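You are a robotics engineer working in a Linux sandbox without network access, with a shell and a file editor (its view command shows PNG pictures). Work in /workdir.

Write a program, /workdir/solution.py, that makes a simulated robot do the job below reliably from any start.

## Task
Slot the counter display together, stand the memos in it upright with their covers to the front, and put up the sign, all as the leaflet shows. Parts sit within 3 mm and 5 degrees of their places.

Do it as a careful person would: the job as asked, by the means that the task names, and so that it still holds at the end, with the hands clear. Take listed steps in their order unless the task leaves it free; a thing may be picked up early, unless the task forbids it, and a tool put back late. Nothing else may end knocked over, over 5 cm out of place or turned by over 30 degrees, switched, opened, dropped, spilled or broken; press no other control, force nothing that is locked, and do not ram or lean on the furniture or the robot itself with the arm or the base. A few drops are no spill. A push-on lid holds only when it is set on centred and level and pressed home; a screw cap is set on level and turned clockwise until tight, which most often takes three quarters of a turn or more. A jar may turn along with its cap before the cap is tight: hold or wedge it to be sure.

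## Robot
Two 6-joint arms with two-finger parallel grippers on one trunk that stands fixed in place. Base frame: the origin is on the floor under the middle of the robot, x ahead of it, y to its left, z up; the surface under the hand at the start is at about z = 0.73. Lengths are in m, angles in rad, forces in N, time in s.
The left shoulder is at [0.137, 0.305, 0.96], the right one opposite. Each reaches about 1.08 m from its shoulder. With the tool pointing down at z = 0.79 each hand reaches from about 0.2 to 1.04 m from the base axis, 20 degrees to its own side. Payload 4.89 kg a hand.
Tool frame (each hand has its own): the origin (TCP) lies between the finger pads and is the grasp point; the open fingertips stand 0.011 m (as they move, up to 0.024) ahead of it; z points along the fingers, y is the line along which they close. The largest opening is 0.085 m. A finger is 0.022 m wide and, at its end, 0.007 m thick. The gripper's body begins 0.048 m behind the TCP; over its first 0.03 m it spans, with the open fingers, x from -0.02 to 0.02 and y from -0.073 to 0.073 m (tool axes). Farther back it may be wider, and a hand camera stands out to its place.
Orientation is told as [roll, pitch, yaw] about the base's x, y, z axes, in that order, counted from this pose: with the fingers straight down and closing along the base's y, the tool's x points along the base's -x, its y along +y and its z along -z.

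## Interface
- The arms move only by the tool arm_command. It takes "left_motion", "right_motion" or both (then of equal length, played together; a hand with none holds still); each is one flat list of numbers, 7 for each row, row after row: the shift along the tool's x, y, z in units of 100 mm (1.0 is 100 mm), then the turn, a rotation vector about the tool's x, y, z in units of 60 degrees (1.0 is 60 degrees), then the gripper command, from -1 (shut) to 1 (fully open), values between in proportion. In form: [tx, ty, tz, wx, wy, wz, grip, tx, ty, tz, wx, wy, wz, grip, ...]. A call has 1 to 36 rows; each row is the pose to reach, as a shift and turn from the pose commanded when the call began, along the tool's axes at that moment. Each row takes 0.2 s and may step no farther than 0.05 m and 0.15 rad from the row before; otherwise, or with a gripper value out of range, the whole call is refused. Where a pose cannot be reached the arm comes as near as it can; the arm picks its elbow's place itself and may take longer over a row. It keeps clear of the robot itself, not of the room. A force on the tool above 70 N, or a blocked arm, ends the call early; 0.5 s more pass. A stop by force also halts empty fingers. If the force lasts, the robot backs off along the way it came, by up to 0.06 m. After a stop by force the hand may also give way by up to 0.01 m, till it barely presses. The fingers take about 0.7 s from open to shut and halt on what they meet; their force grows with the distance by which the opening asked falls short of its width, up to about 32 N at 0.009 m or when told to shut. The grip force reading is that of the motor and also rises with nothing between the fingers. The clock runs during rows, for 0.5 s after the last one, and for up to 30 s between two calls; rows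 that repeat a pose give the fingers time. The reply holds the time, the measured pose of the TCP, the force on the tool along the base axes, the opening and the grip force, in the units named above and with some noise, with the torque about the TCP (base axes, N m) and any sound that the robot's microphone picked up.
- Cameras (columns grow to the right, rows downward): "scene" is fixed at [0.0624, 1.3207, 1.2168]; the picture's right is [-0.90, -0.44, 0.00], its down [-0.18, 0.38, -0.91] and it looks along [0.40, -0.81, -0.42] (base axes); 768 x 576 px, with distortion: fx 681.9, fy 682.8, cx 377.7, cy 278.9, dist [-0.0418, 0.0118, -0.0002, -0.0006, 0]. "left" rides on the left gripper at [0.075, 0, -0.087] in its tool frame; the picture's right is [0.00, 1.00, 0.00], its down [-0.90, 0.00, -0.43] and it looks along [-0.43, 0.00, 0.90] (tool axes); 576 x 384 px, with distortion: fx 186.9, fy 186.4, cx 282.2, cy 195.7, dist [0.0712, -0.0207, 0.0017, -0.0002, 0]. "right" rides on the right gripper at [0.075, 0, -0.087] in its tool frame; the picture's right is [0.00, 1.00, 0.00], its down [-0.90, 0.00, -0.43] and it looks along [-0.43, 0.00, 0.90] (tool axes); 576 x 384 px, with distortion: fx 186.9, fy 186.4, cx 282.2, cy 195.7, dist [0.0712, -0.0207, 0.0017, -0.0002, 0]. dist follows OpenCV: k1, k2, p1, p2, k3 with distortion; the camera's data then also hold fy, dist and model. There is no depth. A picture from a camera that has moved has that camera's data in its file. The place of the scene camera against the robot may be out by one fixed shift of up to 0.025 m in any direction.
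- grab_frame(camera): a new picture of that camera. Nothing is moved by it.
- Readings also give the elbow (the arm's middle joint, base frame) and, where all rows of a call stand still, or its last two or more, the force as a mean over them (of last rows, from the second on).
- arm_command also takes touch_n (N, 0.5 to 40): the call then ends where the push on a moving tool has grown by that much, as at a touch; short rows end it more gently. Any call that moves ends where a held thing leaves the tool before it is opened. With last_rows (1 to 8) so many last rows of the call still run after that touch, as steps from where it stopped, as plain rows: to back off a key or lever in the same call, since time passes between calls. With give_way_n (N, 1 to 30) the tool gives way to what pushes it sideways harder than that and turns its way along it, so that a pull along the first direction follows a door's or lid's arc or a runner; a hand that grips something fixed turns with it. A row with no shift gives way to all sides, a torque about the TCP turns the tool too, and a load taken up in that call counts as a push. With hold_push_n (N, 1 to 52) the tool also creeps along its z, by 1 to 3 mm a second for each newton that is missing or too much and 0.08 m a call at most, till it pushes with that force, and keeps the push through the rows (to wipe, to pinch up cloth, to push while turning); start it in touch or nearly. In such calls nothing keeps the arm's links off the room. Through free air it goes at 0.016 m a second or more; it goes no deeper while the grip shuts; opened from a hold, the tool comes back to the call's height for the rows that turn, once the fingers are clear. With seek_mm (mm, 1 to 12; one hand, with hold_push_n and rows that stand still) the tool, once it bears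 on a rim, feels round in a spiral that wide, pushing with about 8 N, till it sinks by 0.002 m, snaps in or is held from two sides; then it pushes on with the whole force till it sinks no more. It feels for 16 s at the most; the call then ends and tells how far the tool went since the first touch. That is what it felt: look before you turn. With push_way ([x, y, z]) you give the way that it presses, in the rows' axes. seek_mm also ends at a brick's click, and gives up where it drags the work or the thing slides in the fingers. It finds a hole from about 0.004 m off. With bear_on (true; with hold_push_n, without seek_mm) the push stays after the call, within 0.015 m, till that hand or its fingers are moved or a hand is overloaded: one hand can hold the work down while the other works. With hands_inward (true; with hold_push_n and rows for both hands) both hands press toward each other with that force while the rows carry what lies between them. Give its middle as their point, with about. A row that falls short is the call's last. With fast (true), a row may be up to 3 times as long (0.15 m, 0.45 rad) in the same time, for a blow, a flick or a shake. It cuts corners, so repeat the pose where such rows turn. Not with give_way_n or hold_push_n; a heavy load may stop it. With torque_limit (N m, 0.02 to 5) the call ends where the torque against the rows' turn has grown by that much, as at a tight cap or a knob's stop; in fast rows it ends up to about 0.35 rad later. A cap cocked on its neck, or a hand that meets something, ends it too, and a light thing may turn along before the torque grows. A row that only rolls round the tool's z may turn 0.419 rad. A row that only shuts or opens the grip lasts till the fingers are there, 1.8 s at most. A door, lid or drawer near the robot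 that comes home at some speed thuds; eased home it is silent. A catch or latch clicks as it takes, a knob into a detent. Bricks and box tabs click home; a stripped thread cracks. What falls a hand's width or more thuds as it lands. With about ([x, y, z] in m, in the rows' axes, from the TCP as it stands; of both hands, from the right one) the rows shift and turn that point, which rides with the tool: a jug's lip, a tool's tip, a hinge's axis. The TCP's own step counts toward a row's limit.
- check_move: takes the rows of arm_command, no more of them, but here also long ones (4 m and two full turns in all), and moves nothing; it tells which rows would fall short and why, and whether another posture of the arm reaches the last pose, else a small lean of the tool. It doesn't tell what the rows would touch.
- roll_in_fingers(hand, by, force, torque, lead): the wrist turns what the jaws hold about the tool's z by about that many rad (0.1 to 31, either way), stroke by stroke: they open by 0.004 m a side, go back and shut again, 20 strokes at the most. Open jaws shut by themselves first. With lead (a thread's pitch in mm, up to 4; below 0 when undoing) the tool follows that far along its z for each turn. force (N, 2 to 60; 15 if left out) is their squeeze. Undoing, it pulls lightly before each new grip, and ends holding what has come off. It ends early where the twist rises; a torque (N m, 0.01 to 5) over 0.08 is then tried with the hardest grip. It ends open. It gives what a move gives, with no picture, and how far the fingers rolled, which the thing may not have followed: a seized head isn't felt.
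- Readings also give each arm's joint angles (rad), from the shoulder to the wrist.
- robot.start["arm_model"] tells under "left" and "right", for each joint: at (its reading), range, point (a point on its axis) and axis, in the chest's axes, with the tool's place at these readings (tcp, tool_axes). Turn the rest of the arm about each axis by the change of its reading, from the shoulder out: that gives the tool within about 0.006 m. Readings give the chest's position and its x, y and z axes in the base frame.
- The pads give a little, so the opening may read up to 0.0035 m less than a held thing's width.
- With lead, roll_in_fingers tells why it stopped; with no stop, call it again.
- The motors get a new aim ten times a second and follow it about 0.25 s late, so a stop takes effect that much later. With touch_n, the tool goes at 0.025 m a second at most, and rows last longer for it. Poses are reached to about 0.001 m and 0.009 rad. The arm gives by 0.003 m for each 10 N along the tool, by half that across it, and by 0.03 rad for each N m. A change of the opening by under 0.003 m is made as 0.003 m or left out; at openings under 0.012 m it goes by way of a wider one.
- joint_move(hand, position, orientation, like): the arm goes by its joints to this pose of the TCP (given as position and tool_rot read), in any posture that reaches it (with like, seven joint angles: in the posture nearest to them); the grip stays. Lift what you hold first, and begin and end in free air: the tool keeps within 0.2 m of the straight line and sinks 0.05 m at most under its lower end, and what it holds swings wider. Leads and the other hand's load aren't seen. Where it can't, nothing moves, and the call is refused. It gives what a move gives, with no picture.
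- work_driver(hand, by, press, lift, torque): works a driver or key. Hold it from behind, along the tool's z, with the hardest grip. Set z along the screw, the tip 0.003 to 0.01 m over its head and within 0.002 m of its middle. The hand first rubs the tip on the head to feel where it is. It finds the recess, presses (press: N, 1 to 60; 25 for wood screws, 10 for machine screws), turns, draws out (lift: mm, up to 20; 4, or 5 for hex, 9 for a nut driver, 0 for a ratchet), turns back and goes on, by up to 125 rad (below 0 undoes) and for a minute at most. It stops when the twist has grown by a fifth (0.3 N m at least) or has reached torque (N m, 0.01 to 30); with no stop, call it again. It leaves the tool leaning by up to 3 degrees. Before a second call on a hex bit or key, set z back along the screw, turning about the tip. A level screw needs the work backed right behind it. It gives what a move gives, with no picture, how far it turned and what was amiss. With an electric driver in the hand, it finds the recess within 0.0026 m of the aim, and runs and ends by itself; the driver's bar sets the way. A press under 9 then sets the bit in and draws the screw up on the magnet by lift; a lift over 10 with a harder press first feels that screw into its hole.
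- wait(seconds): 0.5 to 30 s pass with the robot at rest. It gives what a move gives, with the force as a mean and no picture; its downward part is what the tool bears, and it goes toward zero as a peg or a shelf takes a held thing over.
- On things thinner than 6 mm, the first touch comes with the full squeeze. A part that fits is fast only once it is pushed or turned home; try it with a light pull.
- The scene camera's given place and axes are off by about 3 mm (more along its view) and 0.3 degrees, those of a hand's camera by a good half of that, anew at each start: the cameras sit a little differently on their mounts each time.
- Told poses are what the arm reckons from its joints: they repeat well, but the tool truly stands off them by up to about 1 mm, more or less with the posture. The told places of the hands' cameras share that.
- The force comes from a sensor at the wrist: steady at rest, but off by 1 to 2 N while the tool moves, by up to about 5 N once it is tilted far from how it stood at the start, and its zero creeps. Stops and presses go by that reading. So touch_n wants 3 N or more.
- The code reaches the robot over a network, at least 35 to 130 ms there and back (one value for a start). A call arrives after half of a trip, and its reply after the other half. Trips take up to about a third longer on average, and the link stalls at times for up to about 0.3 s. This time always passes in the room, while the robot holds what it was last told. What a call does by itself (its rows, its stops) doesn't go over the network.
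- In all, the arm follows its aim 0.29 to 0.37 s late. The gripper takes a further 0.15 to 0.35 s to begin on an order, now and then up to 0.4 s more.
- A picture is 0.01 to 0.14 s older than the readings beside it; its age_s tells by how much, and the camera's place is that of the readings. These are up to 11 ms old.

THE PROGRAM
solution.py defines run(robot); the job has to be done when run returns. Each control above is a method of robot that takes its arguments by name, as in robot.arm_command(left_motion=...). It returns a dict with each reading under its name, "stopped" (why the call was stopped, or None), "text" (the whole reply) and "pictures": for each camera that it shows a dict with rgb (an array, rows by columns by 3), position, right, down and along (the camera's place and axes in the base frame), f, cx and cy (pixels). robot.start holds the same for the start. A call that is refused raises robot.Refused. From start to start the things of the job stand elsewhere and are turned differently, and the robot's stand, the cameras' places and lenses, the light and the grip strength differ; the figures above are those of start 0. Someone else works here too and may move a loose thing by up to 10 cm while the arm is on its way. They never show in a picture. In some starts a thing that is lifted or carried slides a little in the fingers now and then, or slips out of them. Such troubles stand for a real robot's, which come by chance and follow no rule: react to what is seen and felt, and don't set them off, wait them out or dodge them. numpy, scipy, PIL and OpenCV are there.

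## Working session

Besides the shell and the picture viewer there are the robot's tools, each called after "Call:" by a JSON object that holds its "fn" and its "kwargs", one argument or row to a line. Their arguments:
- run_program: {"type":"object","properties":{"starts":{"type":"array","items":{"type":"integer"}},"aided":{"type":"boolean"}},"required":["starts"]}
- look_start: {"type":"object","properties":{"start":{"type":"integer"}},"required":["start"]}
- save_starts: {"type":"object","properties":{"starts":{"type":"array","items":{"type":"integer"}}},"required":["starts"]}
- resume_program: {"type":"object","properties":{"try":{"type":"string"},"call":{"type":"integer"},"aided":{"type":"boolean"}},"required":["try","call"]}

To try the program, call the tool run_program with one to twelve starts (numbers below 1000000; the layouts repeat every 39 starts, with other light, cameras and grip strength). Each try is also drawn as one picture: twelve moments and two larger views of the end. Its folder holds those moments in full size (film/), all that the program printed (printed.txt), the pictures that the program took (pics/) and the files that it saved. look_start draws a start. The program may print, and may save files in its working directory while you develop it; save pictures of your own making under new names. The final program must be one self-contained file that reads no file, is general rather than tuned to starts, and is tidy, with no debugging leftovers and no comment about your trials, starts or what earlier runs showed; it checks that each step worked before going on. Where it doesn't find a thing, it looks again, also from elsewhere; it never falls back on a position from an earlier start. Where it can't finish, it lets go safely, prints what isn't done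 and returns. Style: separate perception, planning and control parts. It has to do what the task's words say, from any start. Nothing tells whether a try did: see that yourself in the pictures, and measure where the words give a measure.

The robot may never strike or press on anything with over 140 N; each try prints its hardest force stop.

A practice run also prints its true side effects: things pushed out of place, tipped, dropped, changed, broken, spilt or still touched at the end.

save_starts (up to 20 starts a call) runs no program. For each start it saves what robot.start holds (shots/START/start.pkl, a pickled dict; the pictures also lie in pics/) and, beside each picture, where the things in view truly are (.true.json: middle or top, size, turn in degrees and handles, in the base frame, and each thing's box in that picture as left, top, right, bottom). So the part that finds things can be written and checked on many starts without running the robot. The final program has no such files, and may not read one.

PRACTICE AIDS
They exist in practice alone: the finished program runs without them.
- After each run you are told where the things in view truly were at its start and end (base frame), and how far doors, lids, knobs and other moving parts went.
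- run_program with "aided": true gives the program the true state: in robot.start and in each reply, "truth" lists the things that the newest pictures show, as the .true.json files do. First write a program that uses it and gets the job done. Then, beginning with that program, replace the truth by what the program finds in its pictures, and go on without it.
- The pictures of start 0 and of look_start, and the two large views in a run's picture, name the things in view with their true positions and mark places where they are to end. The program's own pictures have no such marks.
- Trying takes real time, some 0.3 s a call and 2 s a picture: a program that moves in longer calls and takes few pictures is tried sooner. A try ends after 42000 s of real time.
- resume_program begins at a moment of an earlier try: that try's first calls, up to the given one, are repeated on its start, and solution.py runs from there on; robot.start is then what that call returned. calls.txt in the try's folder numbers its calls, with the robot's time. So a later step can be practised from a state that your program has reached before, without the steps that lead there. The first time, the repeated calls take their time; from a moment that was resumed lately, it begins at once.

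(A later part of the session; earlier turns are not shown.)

```bash
cd /workdir && cat x_inject.py && for s in 12 25; do echo "=== $s"; grep -n -E "dropping|lost part|loose|gripped|handover|drag|TROUBLE|SKIPPED|== |stopped|DROP" runs/024_start$s/notes.txt | cut -c1-170 | head -90; done
```

```text
_take = Job.take
def _take_and_drop(job, pick, step, attempt):
    _take(job, pick, step, attempt)
    rng, k = job.rng, job.steps.index(step)
    if k not in job.drops: return
    job.drops.remove(k); hand = job.holder(); wild = rng.uniform(0.3, 1)
    job.rig.go(hand, job.planner.highest(hand, hand.aim, rng.uniform(0.02, 0.055)), 0.02)
    D = pose((rng.normal() * .003, rng.choice([-1, 1]) * rng.uniform(.003, .004 + .008 * wild), 0), rng.normal(size=3) * DEG * (1 + 3 * wild, 2, 1 + 3 * wild))
    goal = hand.load.pose @ D @ inv(hand.load.local)
    if job.planner.strain(hand, goal[None]) < 12: job.rig.go(hand, goal, 0.02, touch_n=4)
    note('dropping', step.name, mm(D))
    job.rig.grip(hand, 0.03); job.rig.robot.wait(seconds=1.5)
    job.lose(step.part)
    raise Trouble('DROPPED')
Job.take = _take_and_drop
Job.TRIES = 7
def _assemble(job):
    for step in job.steps:
        if not step.done and not job.insist(step.name, lambda attempt: job.carry_out(step, attempt)):
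            note('SKIPPED', step.name); print('SKIPPED', step.name)
            if job.holder() or job.steps.index(step) < 8: return False
    return False
Job.assemble = _assemble
_do = Job.do
def _do2(job):
    rng = job.rng = np.random.default_rng(int(abs(job.rig.robot.start['pictures']['scene']['f']) * 1000))
    job.drops = {int(rng.integers(4)), int(rng.integers(4, 8)), *map(int, rng.choice(np.arange(8, 17), 3, replace=False)), 17}
    _do(job)
Job.do = _do2
_print = print
def print(*a):
    if 'DROPPED' not in str(a): _print(*a)
=== 12
31:[57] gripped 36.70 [-1.5  0.2  2.7] [-0.15 -0.25 -0.44  0.17  0.11  0.  ]
34:[64] == upright 1 right [ 10.58  -0.   101.89 179.56  -0.    12.56]
40:[73] gripped 4.00 [-0.3 -1.3 -0.1] [ 0.26 -0.14 -0.08 -0.13 -0.2   0.11]
74:[109] == upright 2 right [ 27.     0.   101.85   0.   180.     0.  ]
80:[118] gripped 4.00 [-0.7 -0.6  0.7] [ 0.84 -0.03 -0.16 -0.    0.1   0.4 ]
114:[154] == upright 3 right [ 10.     0.   101.85   0.   180.     0.  ]
120:[163] gripped 4.00 [-0.1 -1.   0.6] [ 0.05 -0.42 -1.06 -0.12  0.28  0.42]
154:[198] == upright 4 right [ 10.     0.   101.85   0.   180.     0.  ]
160:[207] gripped 4.00 [-0.8 -0.9  0.5] [-0.14  0.17 -0.25 -0.11 -0.12 -0.05]
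163:[211] dropping upright 4 [ 2.81 -3.9   0.    2.1  -0.34  1.37]
164:[213] DROP upright [675.53 -47.82 797.29   2.39  -1.19 -28.28]
165:[213] TROUBLE upright 4 DROPPED
170:[231] lost part 0.75 0.16 [685.26 -45.23 754.24  80.09 -21.41 -25.96]
171:[231] == upright 4 right [  0.    10.28  28.    69.28  69.28 -69.28]
174:[234] loose 0.80 [-0.27  0.1   0.97 -0.53 -0.19 -0.02]
176:[238] gripped 73.30 [-0.6 -0.5  2.3] [ 1.07 -0.23 -0.64  0.07  0.28  0.15]
177:[239] handover [ 738.62 -103.96 1048.08  -58.08   69.48  -15.84] [ 12.2    0.   102.48   0.   148.     0.  ]
178:[239] TROUBLE upright 4 there is no free way for the arm
180:[240] handover [ 738.62 -103.96 1048.08  -58.08   69.48  -15.84] [ 12.2    0.   102.48   0.   148.     0.  ]
183:[249] gripped 4.00 [0.3 0.4 0. ] [-0.12 -0.2   0.34  0.06  0.03 -0.04]
215:[287] == name rail left [ -2.68   0.    47.37 177.27  -0.    31.26]
221:[296] gripped 4.00 [ 0.5  0.1 -0.6] [-0.29  0.29 -0.35 -0.23 -0.12 -0.01]
253:[338] == rail 1 left [-13.68   0.    47.37 177.27  -0.    31.26]
259:[347] gripped 4.00 [-0.7 -0.1 -0.5] [ 0.28 -0.41 -0.99 -0.19  0.22  0.05]
295:[389] == rail 2 left [-14.68   0.    46.93 174.65  -0.    43.55]
301:[398] gripped 4.00 [-0.3 -0.4  0.3] [-0.85 -0.43 -1.55  0.11 -0.21  0.02]
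332:[433] == rail 3 left [-15.82   0.    50.82 176.07  -0.    37.42]
338:[442] gripped 4.00 [ 0.4 -0.4 -0.2] [-1.13 -0.12 -0.26 -0.05 -0.28 -0.27]
341:[446] dropping rail 3 [-3.57 -6.32  0.   -5.22 -4.28  3.15]
342:[448] DROP rail [992.25 160.12 812.76  -6.52  -2.46 -30.12]
343:[448] TROUBLE rail 3 DROPPED
348:[465] lost part 0.76 0.16 [991.04 161.29 751.08 -88.2   22.27 -22.18]
349:[465] == rail 3 left [-12.31 -23.32  20.   -87.75  23.51 -23.51]
352:[469] loose 0.77 [-0.12 -0.06  1.95 -0.45  0.2  -0.36]
354:[473] gripped 40.00 [-0.4 -0.4 -0.4] [-0.93  0.21 -0.28  0.03 -0.28 -0.18]
355:[474] handover [ 721.86 -100.95 1000.    -69.42   69.07  -69.07] [ 66.     0.    47.85 180.    -0.     0.  ]
358:[483] gripped 4.00 [-1.2 -0.7 -0.4] [ 0.67  0.18  0.09 -0.06  0.25  0.12]
374:[503] stopped stopped in row 11 (right hand): the force on the tool changed by as much as was asked; the commanded pose now lies on the row's line, as far along as th
379:[507] stopped stopped in row 5 (right hand): the force on the tool changed by as much as was asked; the commanded pose now lies on the row's line, as far along as the
398:[531] == orange memo of row 1 right [  0.     0.   125.96   0.   180.     0.  ]
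404:[541] gripped 7.90 [-0.4 -0.3  0.2] [ 0.75  0.48 -0.43 -0.06 -0.01  0.11]
407:[545] dropping orange memo of row 1 [ 1.6  -3.35  0.   -0.79  1.65 -1.31]
408:[547] DROP memo [ 627.7  -307.3   811.94    1.37    1.54 -145.4 ]
409:[547] TROUBLE orange memo of row 1 DROPPED
414:[563] lost part 0.70 0.20 [ 628.31 -308.62  756.46   -7.12   26.32 -142.13]
415:[563] == orange memo of row 1 right [  0.     0.   125.96 180.    -0.     0.  ]
418:[566] loose 0.92 [ 0.32  0.04 -0.05  0.22  0.22  0.18]
420:[571] gripped 19.10 [ 0.4 -2.4  1.1] [-0.02 -0.35 -0.88  0.45  0.12 -0.05]
427:[587] TROUBLE orange memo of row 1 the long memo rack is not to be found
442:[601] stopped stopped in row 7 (right hand): the force on the tool changed by as much as was asked; the commanded pose now lies on the row's line, as far along as the
448:[605] stopped stopped in row 4 (right hand): the force on the tool changed by as much as was asked; the commanded pose now lies on the row's line, as far along as the
461:[616] stopped stopped in row 7 (right hand): the force on the tool changed by as much as was asked; the commanded pose now lies on the row's line, as far along as the
474:[625] stopped stopped in row 23 (right hand): the force on the tool changed by as much as was asked; the commanded pose now lies on the row's line, as far along as th
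480:[629] TROUBLE orange memo of row 1 the part does not go in
495:[644] stopped stopped in row 14 (right hand): the force on the tool changed by as much as was asked; the commanded pose now lies on the row's line, as far along as th
507:[654] stopped stopped in row 7 (right hand): the force on the tool changed by as much as was asked; the commanded pose now lies on the row's line, as far along as the
512:[658] stopped stopped in row 3 (right hand): the force on the tool changed by as much as was asked; the commanded pose now lies on the row's line, as far along as the
523:[670] stopped stopped in row 7 (right hand): the force on the tool changed by as much as was asked; the commanded pose now lies on the row's line, as far along as the
529:[674] stopped stopped in row 4 (right hand): the force on the tool changed by as much as was asked; the commanded pose now lies on the row's line, as far along as the
534:[678] TROUBLE orange memo of row 1 the part does not go in
548:[691] stopped stopped in row 23 (right hand): the force on the tool changed by as much as was asked; the commanded pose now lies on the row's line, as far along as th
560:[704] stopped stopped in row 31 (right hand): the force on the tool changed by as much as was asked; the commanded pose now lies on the row's line, as far along as th
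575:[718] stopped stopped in row 31 (right hand): the force on the tool changed by as much as was asked; the commanded pose now lies on the row's line, as far along as th
580:[722] stopped stopped in row 3 (right hand): the force on the tool changed by as much as was asked; the commanded pose now lies on the row's line, as far along as the
585:[726] TROUBLE orange memo of row 1 the part does not go in
602:[745] stopped stopped in row 3 (right hand): the force on the tool changed by as much as was asked; the commanded pose now lies on the row's line, as far along as the
613:[756] stopped stopped in row 6 (right hand): the force on the tool changed by as much as was asked; the commanded pose now lies on the row's line, as far along as the
618:[760] stopped stopped in row 28 (right hand): the force on the tool changed by as much as was asked; the commanded pose now lies on the row's line, as far along as th
624:[764] stopped stopped in row 4 (right hand): the force on the tool changed by as much as was asked; the commanded pose now lies on the row's line, as far along as the
630:[768] stopped stopped in row 3 (right hand): the force on the tool changed by as much as was asked; the commanded pose now lies on the row's line, as far along as the
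645:[783] stopped stopped in row 3 (right hand): the force on the tool changed by as much as was asked; the commanded pose now lies on the row's line, as far along as the
650:[787] TROUBLE orange memo of row 1 the part does not go in
667:[804] stopped stopped in row 3 (right hand): the force on the tool changed by as much as was asked; the commanded pose now lies on the row's line, as far along as the
678:[814] stopped stopped in row 31 (right hand): the force on the tool changed by as much as was asked; the commanded pose now lies on the row's line, as far along as th
683:[818] stopped stopped in row 3 (right hand): the force on the tool changed by as much as was asked; the commanded pose now lies on the row's line, as far along as the
699:[832] stopped stopped in row 3 (right hand): the force on the tool changed by as much as was asked; the commanded pose now lies on the row's line, as far along as the
704:[836] TROUBLE orange memo of row 1 the part does not go in
705:[836] SKIPPED orange memo of row 1
713:[852] TROUBLE clearing away the long memo rack is not to be found
721:[868] TROUBLE clearing away the long memo rack is not to be found
729:[884] TROUBLE clearing away the long memo rack is not to be found
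737:[900] TROUBLE clearing away the long memo rack is not to be found
739:[903] stopped stopped in row 3 (right hand): the force on the tool changed by as much as was asked; the commanded pose now lies on the row's line, as far along as the
740:[903] DROP memo [ 652.78 -183.41  759.36    5.39   -1.56  179.12]
=== 25
31:[58] gripped 36.70 [ 0.2 -0.1  2.1] [-0.23 -0.06 -0.76 -0.22  0.01 -0.11]
34:[65] == upright 1 left [ 10.     0.   101.85   0.   180.     0.  ]
40:[74] gripped 4.10 [0.  0.5 0. ] [ 0.1   0.17  0.04  0.29 -0.01 -0.01]
74:[108] == upright 2 left [ 10.58   0.   101.89   0.   172.     0.  ]
80:[117] gripped 4.10 [-0.1 -0.1  0.7] [ 0.32  0.16  0.15  0.1  -0.15 -0.08]
83:[121] dropping upright 2 [ 0.57 -3.11  0.    0.86  0.81  1.83]
84:[123] DROP upright [741.67 157.25 800.62   0.8    0.54 -38.02]
85:[123] TROUBLE upright 2 DROPPED
90:[141] lost part 0.63 0.19 [740.18 157.47 754.    22.23  -7.76 -37.27]
91:[141] == upright 2 right [  9.38   0.   114.82   0.   176.     0.  ]
94:[144] loose 0.61 [ 0.58 -0.2   2.83  0.4  -0.34  0.31]
96:[150] gripped 7.90 [-0.3 -0.2  1.2] [ 0.27  0.08 -0.19  0.01 -0.17 -0.07]
100:[159] TROUBLE upright 2 the upright has left the fingers
102:[159] DROP upright [730.86 111.95 923.97 -10.23 -13.79   6.41]
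107:[172] TROUBLE upright 2 the upright rack has been moved
113:[183] TROUBLE upright 2 the upright rack was hard to see
118:[201] lost part 0.31 0.21 [937.19 256.87 753.7   12.64  -9.98 -38.04]
123:[218] lost part 0.33 0.28 [762.   -65.47 730.47 -13.35  21.27 -90.43]
124:[218] TROUBLE upright 2 the part is not to be found
129:[237] lost part 0.28 0.18 [925.8  255.34 730.08   4.8   -0.05 -40.54]
134:[253] lost part 0.29 0.30 [934.46 247.71 728.69   2.78  -7.2  -40.59]
135:[253] TROUBLE upright 2 the part is not to be found
140:[271] lost part 0.51 0.18 [ 896.33  265.    835.65 -160.3    51.81   -9.18]
141:[271] == upright 2 left [  0.     0.    -3.85   0.     0.   180.  ]
144:[274] loose 0.47 [-2.04  1.19  1.63  0.26  0.89  0.63]
146:[279] gripped 0.00 [ 0.4 -0.5  0.4] [-0.12 -0.27  0.46  0.22 -0.09  0.08]
147:[279] TROUBLE upright 2 the fingers shut on nothing
148:[279] SKIPPED upright 2
150:[280] TROUBLE clearing away there is no free way for the arm
```

```bash
cd /workdir && cat dv.py && cat show.py && cat harness.py state.py mkres.py
```

```text
"""offline helpers"""
import glob,json,os,pickle,sys
import numpy as np,cv2
for f in sorted(glob.glob('/workdir/src/[a-z]_*.py')): exec(compile(open(f).read(),f,'exec'))
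np.set_printoptions(precision=2,suppress=True,linewidth=170)
CAM_NOM=pose([0.075,0,-0.087],np.array([[0,1,0],[-0.9026,0,-0.4304],[-0.4304,0,0.9026]]).T)
def loadpic(f):
    f=f.replace('.png',''); d=json.load(open(f+'.json')); d['rgb']=cv2.imread(f+'.png')[...,::-1].copy(); return d
def mkview(f,mount,opening=0.085):
    v=View(loadpic(f),mount,Boxes())
    if 'scene' not in f: v.robot_boxes=gripper_boxes(opening,False).at(v.told@inv(CAM_NOM)).grown(0.001)
    return v
def draw(view,fitter,bodies,scale=3,crop=True,gain=1.0,pad=15):
    im=cv2.resize(np.clip(view.rgb[...,::-1]*float(gain),0,255).astype(np.uint8),None,fx=scale,fy=scale,interpolation=cv2.INTER_CUBIC); px=[]
    for t in fitter.traces([view],bodies):
        t.look(2); o,w=t.nearest(0.8); px.append(t.pixels)
        for p,ww in zip(t.pixels,w):
            q=(p+0.5)*scale-0.5
            cv2.circle(im,(int(q[0]*16),int(q[1]*16)),14,(0,255,0) if ww>0.4 else (255,0,255),-1,cv2.LINE_AA,4)
    if crop and px:
        px=np.concatenate(px); a=np.maximum(px.min(0)-pad,0).astype(int)*scale; b=(px.max(0)+pad).astype(int)*scale
        im=im[int(a[1]):int(b[1]),int(a[0]):int(b[0])]
    return im
def tile(ims,out,W=1800):
    rows=[];cur=[];w=0
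    for im in ims:
        if w+im.shape[1]>W and cur: rows.append(cur);cur=[];w=0
        cur.append(im[:,:W]);w+=im.shape[1]
    rows.append(cur); R=[]
    for r in rows:
        h=max(i.shape[0] for i in r); x=np.hstack([cv2.copyMakeBorder(i,0,h-i.shape[0],0,0,0) for i in r]); R.append(cv2.copyMakeBorder(x,0,0,0,W-x.shape[1],0))
    cv2.imwrite(out,np.vstack(R),[1,90])
def mm(T): t=twist(T); return np.r_[t[:3]*1000,t[3:]/DEG]
def filled(rack):
    L=[]
    for sh,T in RACK_SEATS[rack.shape]:
        b=Body(sh,T,rack); b.seat=T; L.append(b)
    return L

class Replay:
    """a robot that plays back a logged try"""
    class Refused(Exception): pass
    def __init__(s,folder):
        s.folder=folder; s.log=pickle.load(open(folder+'/log.pkl','rb')); s.k=0
        s.files=[f for f in sorted(glob.glob(folder+'/pics/*.png'),key=lambda f:int(f.split('/')[-1].split('_')[0])) if '/000_' not in f]; s.index={}
        n=0
        for k,(name,kw,r) in enumerate(s.log):
            if name=='grab_frame': s.index[k]=s.files[n] if n<len(s.files) else None; n+=1
        s.start=s.fill(0)
    def fill(s,k):
        r=dict(s.log[k][2])
        if r.get('pictures'): r['pictures']={c:{**p,'rgb':cv2.imread(s.index[k] if k else f'{s.folder}/pics/000_{c}.png')[...,::-1].copy()} for c,p in r['pictures'].items()}
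        return r
    def __getattr__(s,name):
        def call(**kw):
            s.k+=1
            if s.k>=len(s.log): raise EOFError
            assert s.log[s.k][0]==name,(s.k,name,s.log[s.k][0])
            return s.fill(s.k)
        return call

def logged_views(folder,first=0,last=10**9):
    """all views of a logged try: list of (call, camera, View), and the rig"""
    rp=Replay(folder); rig=Rig(rp); out=[]; H={h.side:h for h in rig.hands}
    for k,(name,kw,r) in enumerate(rp.log):
        if k>last: break
        if 'left_position' in r:
            for h in rig.hands: h.read(r)
        if r.get('pictures') and k>=first:
            for c,p in rp.fill(k)['pictures'].items(): out.append((k,c,rig.view(H.get(c),p)))
    return out,rig
def onplane(v,px,z):
    K=np.array([[v.focal[0],0,v.centre[0]],[0,v.focal[1],v.centre[1]],[0,0,1]])
    d=v.pose[:3,:3]@np.r_[cv2.undistortPoints(np.array([[px]],float),K,v.dist)[0,0],1]; return v.pose[:3,3]+d*(z-v.pose[2,3])/d[2]
def truth_world(i):
    """approximate poses (x,y,yaw) of base and racks from the truth of shots/i (short rack: 3 of its memos only)"""
    from tr import things
    T=things(i%39); W={}
    def of(n): return [t for t in T if t['name']==n]
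    def st(c,yaw): return standing(c[0],c[1],.73,yaw*DEG)
    b=of('display base')[0]; W[BASE]=st(b['centre'],b['yaw'])
    u=of('slotted upright'); W[UPRIGHT_RACK]=st(np.mean([t['centre'] for t in u],0),u[0]['yaw']+90)
    n=of('name rail')[0]; W[RAIL_RACK]=st(np.mean([t['centre'] for t in [n]+of('slotted rail')],0),n['yaw'])
    m=of('pocket memo'); g=[[m[0]]]
    for it in range(3):
        for t in m:
            for o in g[0]:
                d=carry(inv(st(o['centre'],o['yaw'])),t['centre'])
                if t not in g[0] and abs(d[0])<.004 and abs(o['yaw']-t['yaw'])<2: g[0].append(t)
    g.append([t for t in m if t not in g[0]]); g.sort(key=len)
    for sh,L in zip((SHORT_RACK,LONG_RACK),g):
        F=st(L[0]['centre'],L[0]['yaw']); y=carry(inv(F),[t['centre'] for t in L])[:,1]
        W[sh]=F@pose((0,(y.min()+y.max())/2 if sh is LONG_RACK else y.min()+.063,0))
    return W

def note(*a): print(*a)

def restored(folder,call):
    """a Job in the state that a logged try had at a call (no robot behind it)"""
    exec(open('/workdir/state.py').read(),globals()); rp=Replay('runs/'+folder); job=Job(rp); rp.k=call
    st=pickle.load(open('runs/'+folder+'/states.pkl','rb'))
    if call not in st: sys.exit(str(sorted(st)))
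    r=next(rp.log[k][2] for k in range(call,-1,-1) if 'left_position' in rp.log[k][2])
    for h in job.rig.hands: h.read(r)
    _restore(job,st[call]); return job

def view_at(job,k,firm=True,old=False):
    rig=job.rig; rp=rig.robot
    r=next(rp.log[j][2] for j in range(k,-1,-1) if 'left_position' in rp.log[j][2])
    for h in rig.hands: h.read(r)
    (c,p),=rp.fill(k)['pictures'].items()
    if old: p['cx']+=.5; p['cy']+=.5
    return rig.view({h.side:h for h in rig.hands}.get(c),p,firm and c!='scene')
"""show.py folder call... : tile the pictures taken at these calls (nearest at or after)"""
from dv import *
rp=Replay('runs/'+sys.argv[1]); ims=[]
for a in sys.argv[2:]:
    k=int(a.rstrip('sh')); k=next(i for i in sorted(rp.index) if i>=k and (a[-1]!='s' or 'scene' in rp.index[i]) and (a[-1]!='h' or 'scene' not in rp.index[i]))
    im=cv2.imread(rp.index[k]); cv2.putText(im,str(k),(5,20),0,.7,(0,0,255),2); ims.append(im)
tile(ims,'v/a.jpg',W=1540 if len(ims)>1 else 768)


import pickle as _pickle, traceback as _tb, time as _time
_run = run
class _Logged:
    def __init__(s, robot):
        s._r = robot; s.log = []; s.Refused = robot.Refused; s.start = robot.start; s._add('start', {}, robot.start)
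    def _add(s, name, kw, r):
        r = dict(r)
        if r.get('pictures'): r['pictures'] = {c: {k: v for k, v in p.items() if k != 'rgb'} for c, p in r['pictures'].items()}
        s.log.append((name, kw, r))
    def __getattr__(s, name):
        def call(**kw):
            r = getattr(s._r, name)(**kw); s._add(name, kw, r); return r
        return call
_NOTES = []
def note(*a):
    _NOTES.append(f'[{len(_ROBOT.log)-1}] ' + ' '.join(np.array2string(x, precision=2, suppress_small=True, max_line_width=200) if isinstance(x, np.ndarray) else f'{x:.2f}' if isinstance(x, float) else str(x) for x in a))
def run(robot):
    global _ROBOT
    _ROBOT = _Logged(robot); t = _time.time()
    try: _run(_ROBOT)
    except Exception: print(_tb.format_exc()[-300:]); note(_tb.format_exc())
    finally:
        note('real', _time.time() - t, 'cpu', _time.process_time())
        _pickle.dump(_ROBOT.log, open('log.pkl', 'wb')); _pickle.dump(_STATES, open('states.pkl', 'wb')); open('notes.txt', 'w').write('\n'.join(_NOTES) + '\n')
def mm(T): t = twist(T); return np.r_[t[:3] * 1000, t[3:] / DEG]
def _snap(job):
    sc = job.scene; B = list(sc.bodies) + [b for b in job.lost if b not in sc.bodies]
    frames = [h.frame for h in job.rig.hands]
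    def ref(b): return None if b is None else ('hand', frames.index(b)) if b in frames else ('body', B.index(b))
    return dict(bodies=[(b.shape.name, b.local, b.seat, b.play, ref(b.parent), b.colour, b in sc.bodies) for b in B],
                origins=[b.origin and (ref(b.origin[0]),) + tuple(b.origin[1:]) for b in B],
                stands={s.name: B.index(b) for s, b in sc.stands.items()},
                hands=[(h.mount.local, ref(h.load), h.duty, h.aim, h.asked) for h in job.rig.hands],
                scene=job.rig.scene_mount.local, calibrated=job.rig.calibrated,
                fallen=[(B.index(b), T) for b, T in job.lost.items()],
                steps=[(ref(s.part), None, s.done, getattr(s, 'home', s.seat), getattr(s, 'stuck', False)) for s in job.steps])
def _restore(job, d):
    S = {s.name: s for s in (BASE, UPRIGHT, MEMO, SIGN, LEAFLET, NAME_RAIL, RAIL, UPRIGHT_RACK, RAIL_RACK, LONG_RACK, SHORT_RACK)}
    B = [Body(S[r[0]], r[1]) for r in d['bodies']]
    def get(r): return None if r is None else job.rig.hands[r[1]].frame if r[0] == 'hand' else B[r[1]]
    for b, r in zip(B, d['bodies']): b.seat, b.play, b.parent, b.colour = r[2], r[3], get(r[4]), r[5]
    job.scene.bodies[:] = [b for b, r in zip(B, d['bodies']) if r[6]]
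    job.scene.stands.update({S[n]: B[k] for n, k in d['stands'].items()})
    for h, r in zip(job.rig.hands, d['hands']): h.mount.local, h.load, h.duty, h.aim, h.asked = r[0], get(r[1]), {x: x for x in (RESTING, WORKING, WATCHING)}[r[2]], r[3], r[4]
    job.rig.scene_mount.local, job.rig.calibrated = d['scene'], d['calibrated']
    job.lost.update({B[k]: T for k, T in d['fallen']})
    for s, r in zip(job.steps, d['steps']): s.part, s.origin, s.done, s.home, s.stuck = get(r[0]), r[1] and (get(r[1][0]),) + tuple(r[1][1:]), r[2], *(r[3:] or (s.seat, False))
    for s in job.steps:
        if s.origin: s.part.origin = s.origin
    for b, o in zip(B, d.get('origins', ())): b.origin = o and (get(o[0]),) + tuple(o[1:])
_STATES = {}
def _keep(job): _STATES[len(_ROBOT.log) - 1] = _snap(job); return ''
"""mkres.py folder:call ... [script.py] : solution.py that restores the state at one of these calls and runs script's go(job) (default: job.assemble())"""
import sys,pickle,glob,base64
L=[]; script='def go(job): job.assemble()\n'
for a in sys.argv[1:]:
    if a.endswith('.py'): script=open(a).read(); continue
    folder,k=a.split(':'); folder='runs/'+folder; k=int(k); st=pickle.load(open(folder+'/states.pkl','rb'))
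    if k not in st: sys.exit('have '+str(sorted(st)))
    log=pickle.load(open(folder+'/log.pkl','rb')); start=log[0][2]
    r=next(log[j][2] for j in range(k,-1,-1) if 'left_position' in log[j][2])
    L.append((st[k],{x:start[x] for x in ('arm_model','chest position')},list(r['left_position'])+list(r['right_position'])))
src=''.join(open(f).read() for f in sorted(glob.glob('src/[a-z]_*.py')))+script
src+='''
def run(robot):
    import pickle, base64
    if 'left_position' not in robot.start:
        robot.start.update(robot.wait(seconds=0.5))
    here = np.r_[robot.start['left_position'], robot.start['right_position']]
    state, model, _ = min(pickle.loads(base64.b64decode(%r)), key=lambda e: norm(here - e[2]))
    robot.start.update(model)
    job = Job(robot); _restore(job, state); go(job)
'''%base64.b64encode(pickle.dumps(L))
open('solution.py','w').write(src+open('state.py').read()+open('harness.py').read())
```

```bash
cd /workdir && export OMP_NUM_THREADS=1; for s in 2 10; do echo "=== $s"; grep -n -E "dropping|lost part|loose|gripped|handover|drag|TROUBLE|SKIPPED|== |DROP" runs/024_start$s/notes.txt | cut -c1-150 | head -24; done; sed -n 410,421p runs/024_start12/notes.txt | cut -c1-220;  sed -n 86,99p runs/024_start25/notes.txt | cut -c1-220; python3 show.py 024_start12 549h 551h 555h 557h 561h 565h; cp v/a.jpg v/b.jpg; python3 show.py 024_start25 125h 127h 133h 135h 137h 143h
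```

```text
=== 2
26:[46] == upright 1 left [ 10.     0.   101.85   0.   180.     0.  ]
32:[54] gripped 4.00 [-0.2  0.1  0. ] [-0.19 -0.36  0.05  0.17 -0.   -0.12]
66:[88] == upright 2 left [  18.71    0.    101.86   -0.   -176.     -0.  ]
72:[100] gripped 4.00 [-0.1  0.1  0.2] [-0.52  0.36  0.22  0.25  0.28 -0.31]
75:[104] dropping upright 2 [ 0.26 -3.07  0.   -1.62  0.19  2.14]
76:[106] DROP upright [350.71 488.64 809.98  -1.78   0.02  11.14]
77:[106] TROUBLE upright 2 DROPPED
82:[122] lost part 0.73 0.19 [350.22 490.07 752.72 -27.    -2.24   8.53]
83:[122] == upright 2 left [ 10.     0.   114.85 180.    -0.     0.  ]
86:[125] loose 0.76 [ 0.02  0.31  0.46  0.09  0.01 -0.05]
88:[130] gripped 10.00 [ 1.  -0.1  2.5] [ 1.32 -0.16 -0.51  0.11  0.12  0.04]
92:[143] TROUBLE upright 2 the arm has fallen short of its aim
101:[151] TROUBLE upright 2 the part met something over its seat
109:[161] TROUBLE upright 2 the part met something over its seat
117:[171] TROUBLE upright 2 the part met something over its seat
125:[181] TROUBLE upright 2 the part met something over its seat
133:[191] TROUBLE upright 2 the part met something over its seat
134:[191] SKIPPED upright 2
139:[205] TROUBLE clearing away the arm has fallen short of its aim
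144:[218] TROUBLE clearing away the arm has fallen short of its aim
149:[231] TROUBLE clearing away the arm has fallen short of its aim
154:[244] TROUBLE clearing away the arm has fallen short of its aim
157:[247] DROP upright [408.09 490.14 737.68  -0.38   0.23 -90.09]
=== 10
26:[46] == upright 1 left [ 10.     0.   101.85   0.   180.     0.  ]
32:[54] gripped 4.00 [-0.2 -0.5  0. ] [-0.15  0.15 -0.65 -0.11 -0.    0.15]
66:[92] == upright 2 left [  18.71    0.    101.86   -0.   -176.     -0.  ]
72:[104] gripped 4.00 [-0.6 -0.3 -1.6] [ 0.42 -0.27  0.39 -0.1   0.12 -0.23]
75:[108] dropping upright 2 [-3.27  7.74  0.   -3.22 -0.34  1.72]
76:[110] DROP upright [328.87 491.9  796.93  -2.9   -0.44   4.38]
77:[110] TROUBLE upright 2 DROPPED
82:[126] lost part 0.67 0.25 [327.99 493.06 753.02 -20.08  -0.44   2.77]
83:[126] == upright 2 left [ 10.     0.   101.85 180.    -0.     0.  ]
86:[129] loose 0.78 [ 0.03 -0.03  1.18 -0.04  0.06  0.29]
88:[134] gripped 10.80 [ 0.4 -0.8  0.7] [ 0.12 -0.35 -1.02  0.53  0.08  0.31]
95:[148] TROUBLE upright 2 the upright rack has been moved
104:[156] TROUBLE upright 2 the part met something over its seat
113:[166] TROUBLE upright 2 the part met something over its seat
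122:[176] TROUBLE upright 2 the part met something over its seat
131:[186] TROUBLE upright 2 the part met something over its seat
140:[196] TROUBLE upright 2 the part met something over its seat
141:[196] SKIPPED upright 2
149:[211] TROUBLE clearing away the upright rack was hard to see
246:[317] TROUBLE clearing away the part does not go back into its rack
343:[428] TROUBLE clearing away the part does not go back into its rack
440:[532] TROUBLE clearing away the part does not go back into its rack
443:[538] DROP upright [ 444.69  547.59  741.78   -0.86   -0.16 -135.89]
[547] STATE 
[553] track long memo rack 0.75 1367 [ 0.29  0.71 -0.14] | 0.73 424 [ 0.5 -0.1 -0. ] | 0.72 424 [-0.2 -0.9 -0.3] | 0.78 519 [ 0.4 -0.1  0.8]
[563] fallen memo 0.72 0.72 0.71 0.70 0.70 | 0.58/0.72 0.63/0.72 0.83/0.70 0.71/0.71 0.60/0.72 0.58/0.72 0.71/0.71 0.83/0.70 0.71/0.71 0.83/0.70 0.60/0.72 0.58/0.72
[563] locate memo 0.20 -0.83 [-0.52  0.16 -0.04  0.08 -0.01 -0.16] 0.20/93 0.12/69 0.26/86 0.26/75 0.27/111 0.26/94 0.17/144 0.06/71
[563] lost part 0.70 0.20 [ 628.31 -308.62  756.46   -7.12   26.32 -142.13]
[563] == orange memo of row 1 right [  0.     0.   125.96 180.    -0.     0.  ]
[566] stands 0.47/402 0.72/982 0.80/473 0.66/584 0.75/958 0.36/199
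[566] locate memo 0.92 0.88 [ 0.8   0.45  0.05  0.22 -0.22 -0.18] 0.93/95 0.92/100
[566] loose 0.92 [ 0.32  0.04 -0.05  0.22  0.22  0.18]
[570] settle 1 0.24
[571] gripped 19.10 [ 0.4 -2.4  1.1] [-0.02 -0.35 -0.88  0.45  0.12 -0.05]
[573] watcher [  -9.33 -246.99  206.58]
[123] STATE 
[129] track upright rack 0.56 1900 [-0.37 -0.86 -0.05] | 0.71 623 [-1.4  0.1  0.3] | 0.65 607 [ 0.3  0.3 -0.2] | 0.34 670 [-0.5  0.5  0.9]
[141] fallen upright 0.63 0.63 0.63 0.54 0.46 | 0.73/0.63 0.35/0.34 0.23/0.33 0.32/0.32 0.73/0.63 0.35/0.34 0.23/0.33 0.32/0.32 0.73/0.63 0.35/0.34 0.23/0.33 0.32/0.32
[141] locate upright 0.19 -0.83 [ 0.44 -0.36  0.02 -0.21 -0.09  0.11] 0.18/165 0.11/181 0.31/163 0.23/203 0.15/192 0.22/191 0.23/203 0.13/189
[141] lost part 0.63 0.19 [740.18 157.47 754.    22.23  -7.76 -37.27]
[141] == upright 2 right [  9.38   0.   114.82   0.   176.     0.  ]
[144] stands 0.66/444 0.80/510 0.85/271 0.36/1369 0.63/794 0.43/25
[144] locate upright 0.61 0.57 [ 0.29 -0.89 -2.92 -0.37 -0.34 -0.34] 0.74/146 0.48/141
[144] loose 0.61 [ 0.58 -0.2   2.83  0.4  -0.34  0.31]
[149] settle 2 1.06
[150] gripped 7.90 [-0.3 -0.2  1.2] [ 0.27  0.08 -0.19  0.01 -0.17 -0.07]
[152] watcher [ -1.15 224.64 248.51]
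[156] track base 0.68 2084 [ 0.2  -0.83  0.09] | 0.66 928 [-0.1  0.3 -0.6] | 0.76 613 [1.8 0.3 0.3] | 0.62 543 [0.3 0.4 2.2]
[156] stands 0.54/495 0.81/594 0.88/244 0.15/1566 0.68/2084 0.37/203
```

View /workdir/v/b.jpg

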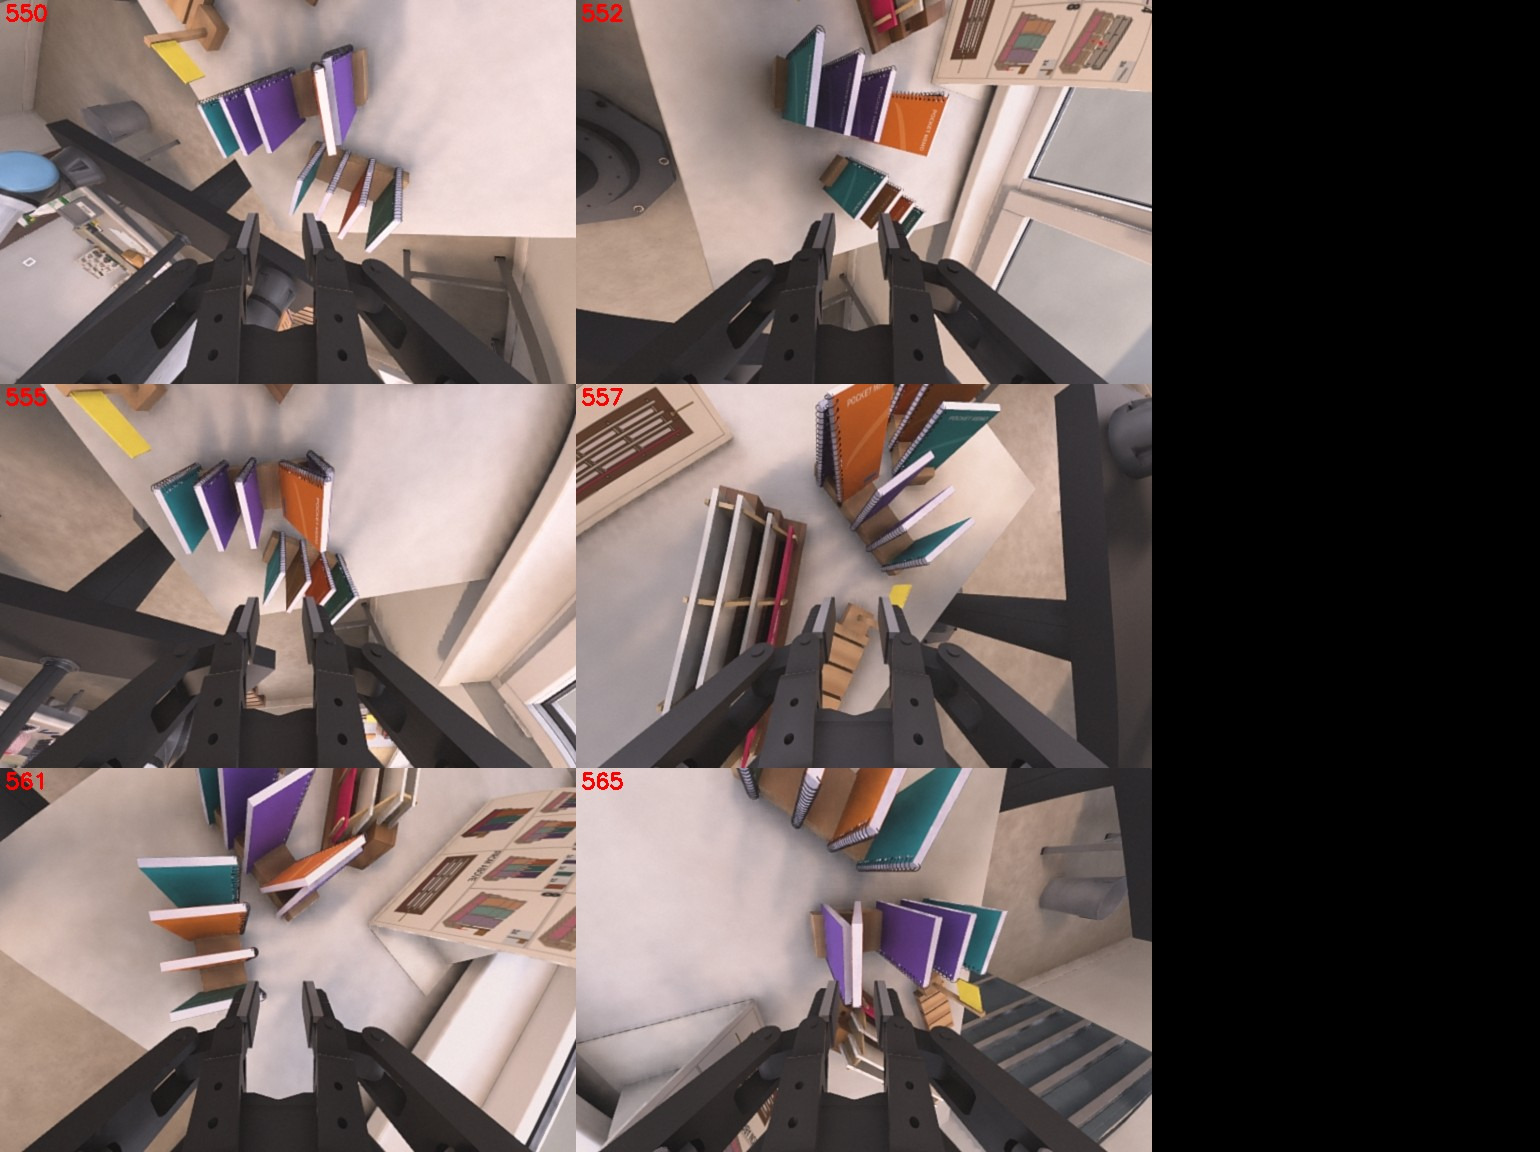

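View /workdir/v/a.jpg

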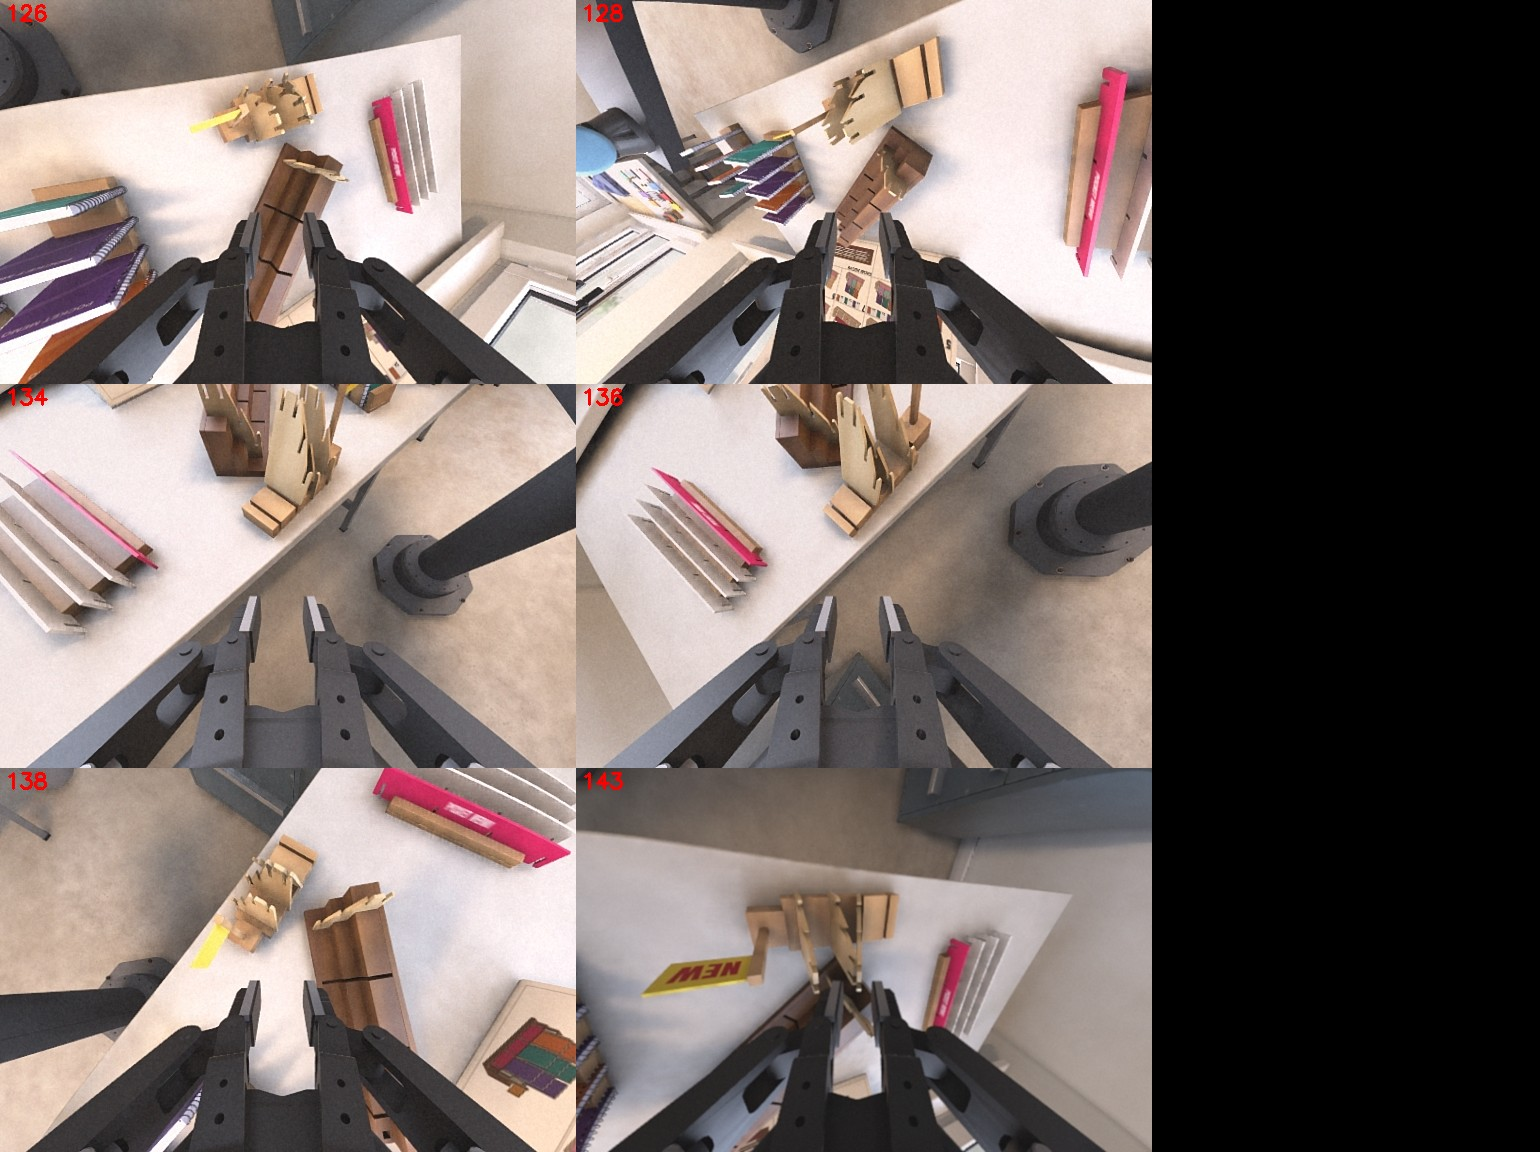

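```bash
cd /workdir && export OMP_NUM_THREADS=1; for s in 13 23 6 1; do echo "=== $s"; grep -n -E "dropping|lost part|loose|handover|drag|TROUBLE|SKIPPED|DROP|stopped" runs/024_start$s/notes.txt | grep -v "changed by as much" | cut -c1-210 | head -30; done; cat runs/0{16,17,18,19,20,21,22}_*/notes.txt | grep -E "gripped" | awk '{print $3}' | sort -n | awk '{printf "%d\n", $1+0.5}' | uniq -c
```

```text
=== 13
43:[75] dropping upright 1 [-0.91 -6.3   0.   -4.72  0.82  2.85]
44:[77] DROP upright [735.35 230.21 806.22  -3.81   3.4  -60.71]
45:[77] TROUBLE upright 1 DROPPED
50:[93] lost part 0.68 0.16 [738.23 241.87 757.8  -92.83  53.6  -39.79]
54:[96] loose 0.73 [ 0.35 -0.26 -0.07  0.55  0.25  0.09]
57:[101] handover [ 639.6  -207.59 1059.79    4.01   92.69  -42.88] [  0.     0.   -11.85   0.     0.     0.  ]
58:[104] stopped stopped in row 2 (right hand): the arm was blocked (forearm on something outside); the commanded pose is now the measured one [ 1.7 -2.7 -2.1]
59:[104] TROUBLE upright 1 the arm was stopped on its way
61:[106] handover [ 639.6  -207.59 1059.79    4.01   92.69  -42.88] [  0.     0.   -11.85   0.     0.     0.  ]
62:[106] TROUBLE upright 1 there is no free way for the arm
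64:[108] handover [ 639.6  -207.59 1059.79    4.01   92.69  -42.88] [  0.     0.   -11.85   0.     0.     0.  ]
65:[108] TROUBLE upright 1 there is no free way for the arm
67:[110] handover [ 639.6  -207.59 1059.79    4.01   92.69  -42.88] [  0.     0.   -11.85   0.     0.     0.  ]
68:[110] TROUBLE upright 1 there is no free way for the arm
70:[112] handover [ 639.6  -207.59 1059.79    4.01   92.69  -42.88] [  0.     0.   -11.85   0.     0.     0.  ]
71:[112] TROUBLE upright 1 there is no free way for the arm
73:[114] handover [ 639.6  -207.59 1059.79    4.01   92.69  -42.88] [  0.     0.   -11.85   0.     0.     0.  ]
74:[114] TROUBLE upright 1 there is no free way for the arm
75:[114] SKIPPED upright 1
77:[114] TROUBLE clearing away there is no free way for the arm
79:[116] TROUBLE clearing away there is no free way for the arm
81:[118] TROUBLE clearing away there is no free way for the arm
83:[120] TROUBLE clearing away there is no free way for the arm
85:[122] TROUBLE clearing away there is no free way for the arm
87:[124] TROUBLE clearing away there is no free way for the arm
89:[126] TROUBLE clearing away there is no free way for the arm
=== 23
85:[112] dropping upright 2 [ 1.38 -5.13  0.    0.69 -0.04  1.11]
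86:[114] DROP upright [478.91 415.65 812.85   0.78  -0.22 -14.47]
87:[114] TROUBLE upright 2 DROPPED
92:[130] lost part 0.62 0.20 [530.13 404.5  745.52  87.99  19.91 -13.06]
173:[217] TROUBLE upright 4 no hand can bring the part to its seat
175:[218] TROUBLE upright 4 no hand can bring the part to its seat
177:[219] TROUBLE upright 4 no hand can bring the part to its seat
179:[220] TROUBLE upright 4 no hand can bring the part to its seat
181:[221] TROUBLE upright 4 no hand can bring the part to its seat
183:[222] TROUBLE upright 4 no hand can bring the part to its seat
185:[223] TROUBLE upright 4 no hand can bring the part to its seat
186:[223] SKIPPED upright 4
=== 6
43:[73] dropping upright 1 [-0.49  3.14  0.   -1.34  1.73 -2.18]
44:[75] DROP upright [724.97 178.57 821.3   -1.03   2.36 -38.69]
45:[75] TROUBLE upright 1 DROPPED
50:[92] lost part 0.28 0.14 [912.61 299.29 753.76   7.19  -4.87 -39.1 ]
55:[109] lost part 0.31 0.18 [ 636.82   -0.31  736.7     0.97    2.4  -106.4 ]
56:[109] TROUBLE upright 1 the part is not to be found
61:[130] lost part 0.38 0.12 [917.72 304.53 748.46  11.92  -1.53 -38.85]
66:[148] lost part 0.39 0.27 [918.63 304.78 746.83  12.4   -0.95 -38.61]
67:[148] TROUBLE upright 1 the part is not to be found
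72:[167] lost part 0.72 0.16 [669.97 234.35 732.06 -71.09  50.04 -57.8 ]
204:[313] TROUBLE upright 4 no hand can bring the part to its seat
206:[314] TROUBLE upright 4 no hand can bring the part to its seat
208:[315] TROUBLE upright 4 no hand can bring the part to its seat
210:[316] TROUBLE upright 4 no hand can bring the part to its seat
212:[317] TROUBLE upright 4 no hand can bring the part to its seat
214:[318] TROUBLE upright 4 no hand can bring the part to its seat
216:[319] TROUBLE upright 4 no hand can bring the part to its seat
217:[319] SKIPPED upright 4
=== 1
168:[231] dropping upright 4 [ 3.12 -5.52  0.    2.23  0.38 -4.95]
169:[233] DROP upright [702.83  38.83 815.84   2.41  -0.93 -67.14]
170:[233] TROUBLE upright 4 DROPPED
175:[250] lost part 0.41 0.23 [861.47 251.06 781.42  57.04  69.05 -17.39]
180:[267] lost part 0.31 0.14 [870.8  245.88 731.63  22.34  -9.76 -49.51]
181:[267] TROUBLE upright 4 the part is not to be found
186:[287] lost part 0.36 0.20 [ 871.46 -158.13  735.58   11.8   -19.48 -134.04]
191:[307] lost part 0.33 0.14 [ 927.38  162.14  768.72 -100.94   32.35   85.  ]
192:[307] TROUBLE upright 4 the part is not to be found
197:[324] lost part 0.33 0.13 [706.18  48.18 749.8  -73.09  46.21 -51.04]
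202:[342] lost part 0.63 0.13 [654.68  86.06 749.75  75.48 -70.9  -42.39]
206:[345] loose 0.75 [0.84 0.46 1.13 1.1  0.11 0.19]
209:[350] handover [ 750.91  -70.68 1052.12  -77.34   80.79 -131.73] [   6.91    0.    103.22   -0.   -132.     -0.  ]
290:[458] dropping rail 1 [-1.55 -7.62  0.    2.71  1.19  1.76]
291:[460] DROP rail [947.2  222.13 824.54   2.96   0.2  -48.87]
292:[460] TROUBLE rail 1 DROPPED
297:[476] lost part 0.46 0.15 [952.91 221.66 749.22 -64.48  30.01 -43.75]
302:[493] lost part 0.64 0.48 [952.23 220.82 750.6  -64.07  29.95 -43.8 ]
345:[543] drag left [953.14 247.65 783.38  76.21 163.07   0.  ] [-19.7   -3.44   0.  ]
347:[549] DROP rail [932.53 217.38 750.6  -64.07  29.95 -43.8 ]
348:[550] TROUBLE rail 2 no hand can bring the part to its seat
353:[567] lost part 0.53 0.14 [952.56 221.38 749.63 -64.48  30.1  -43.78]
354:[567] drag left [953.53 248.26 782.26  76.25 163.05   0.  ] [-19.7   -3.43   0.  ]
356:[571] DROP rail [932.86 217.95 749.63 -64.48  30.1  -43.78]
357:[572] TROUBLE rail 2 no hand can bring the part to its seat
362:[593] lost part 0.65 0.15 [953.05 221.94 749.7  -64.08  29.94 -43.84]
363:[593] drag left [953.97 248.77 782.47  76.25 163.05   0.  ] [-19.7   -3.43   0.  ]
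365:[597] DROP rail [933.34 218.51 749.7  -64.08  29.94 -43.84]
366:[598] TROUBLE rail 2 no hand can bring the part to its seat
371:[619] lost part 0.68 0.16 [953.14 221.87 750.07 -64.66  30.22 -43.74]
      2 2
    291 4
    271 8
      3 9
     13 37
```

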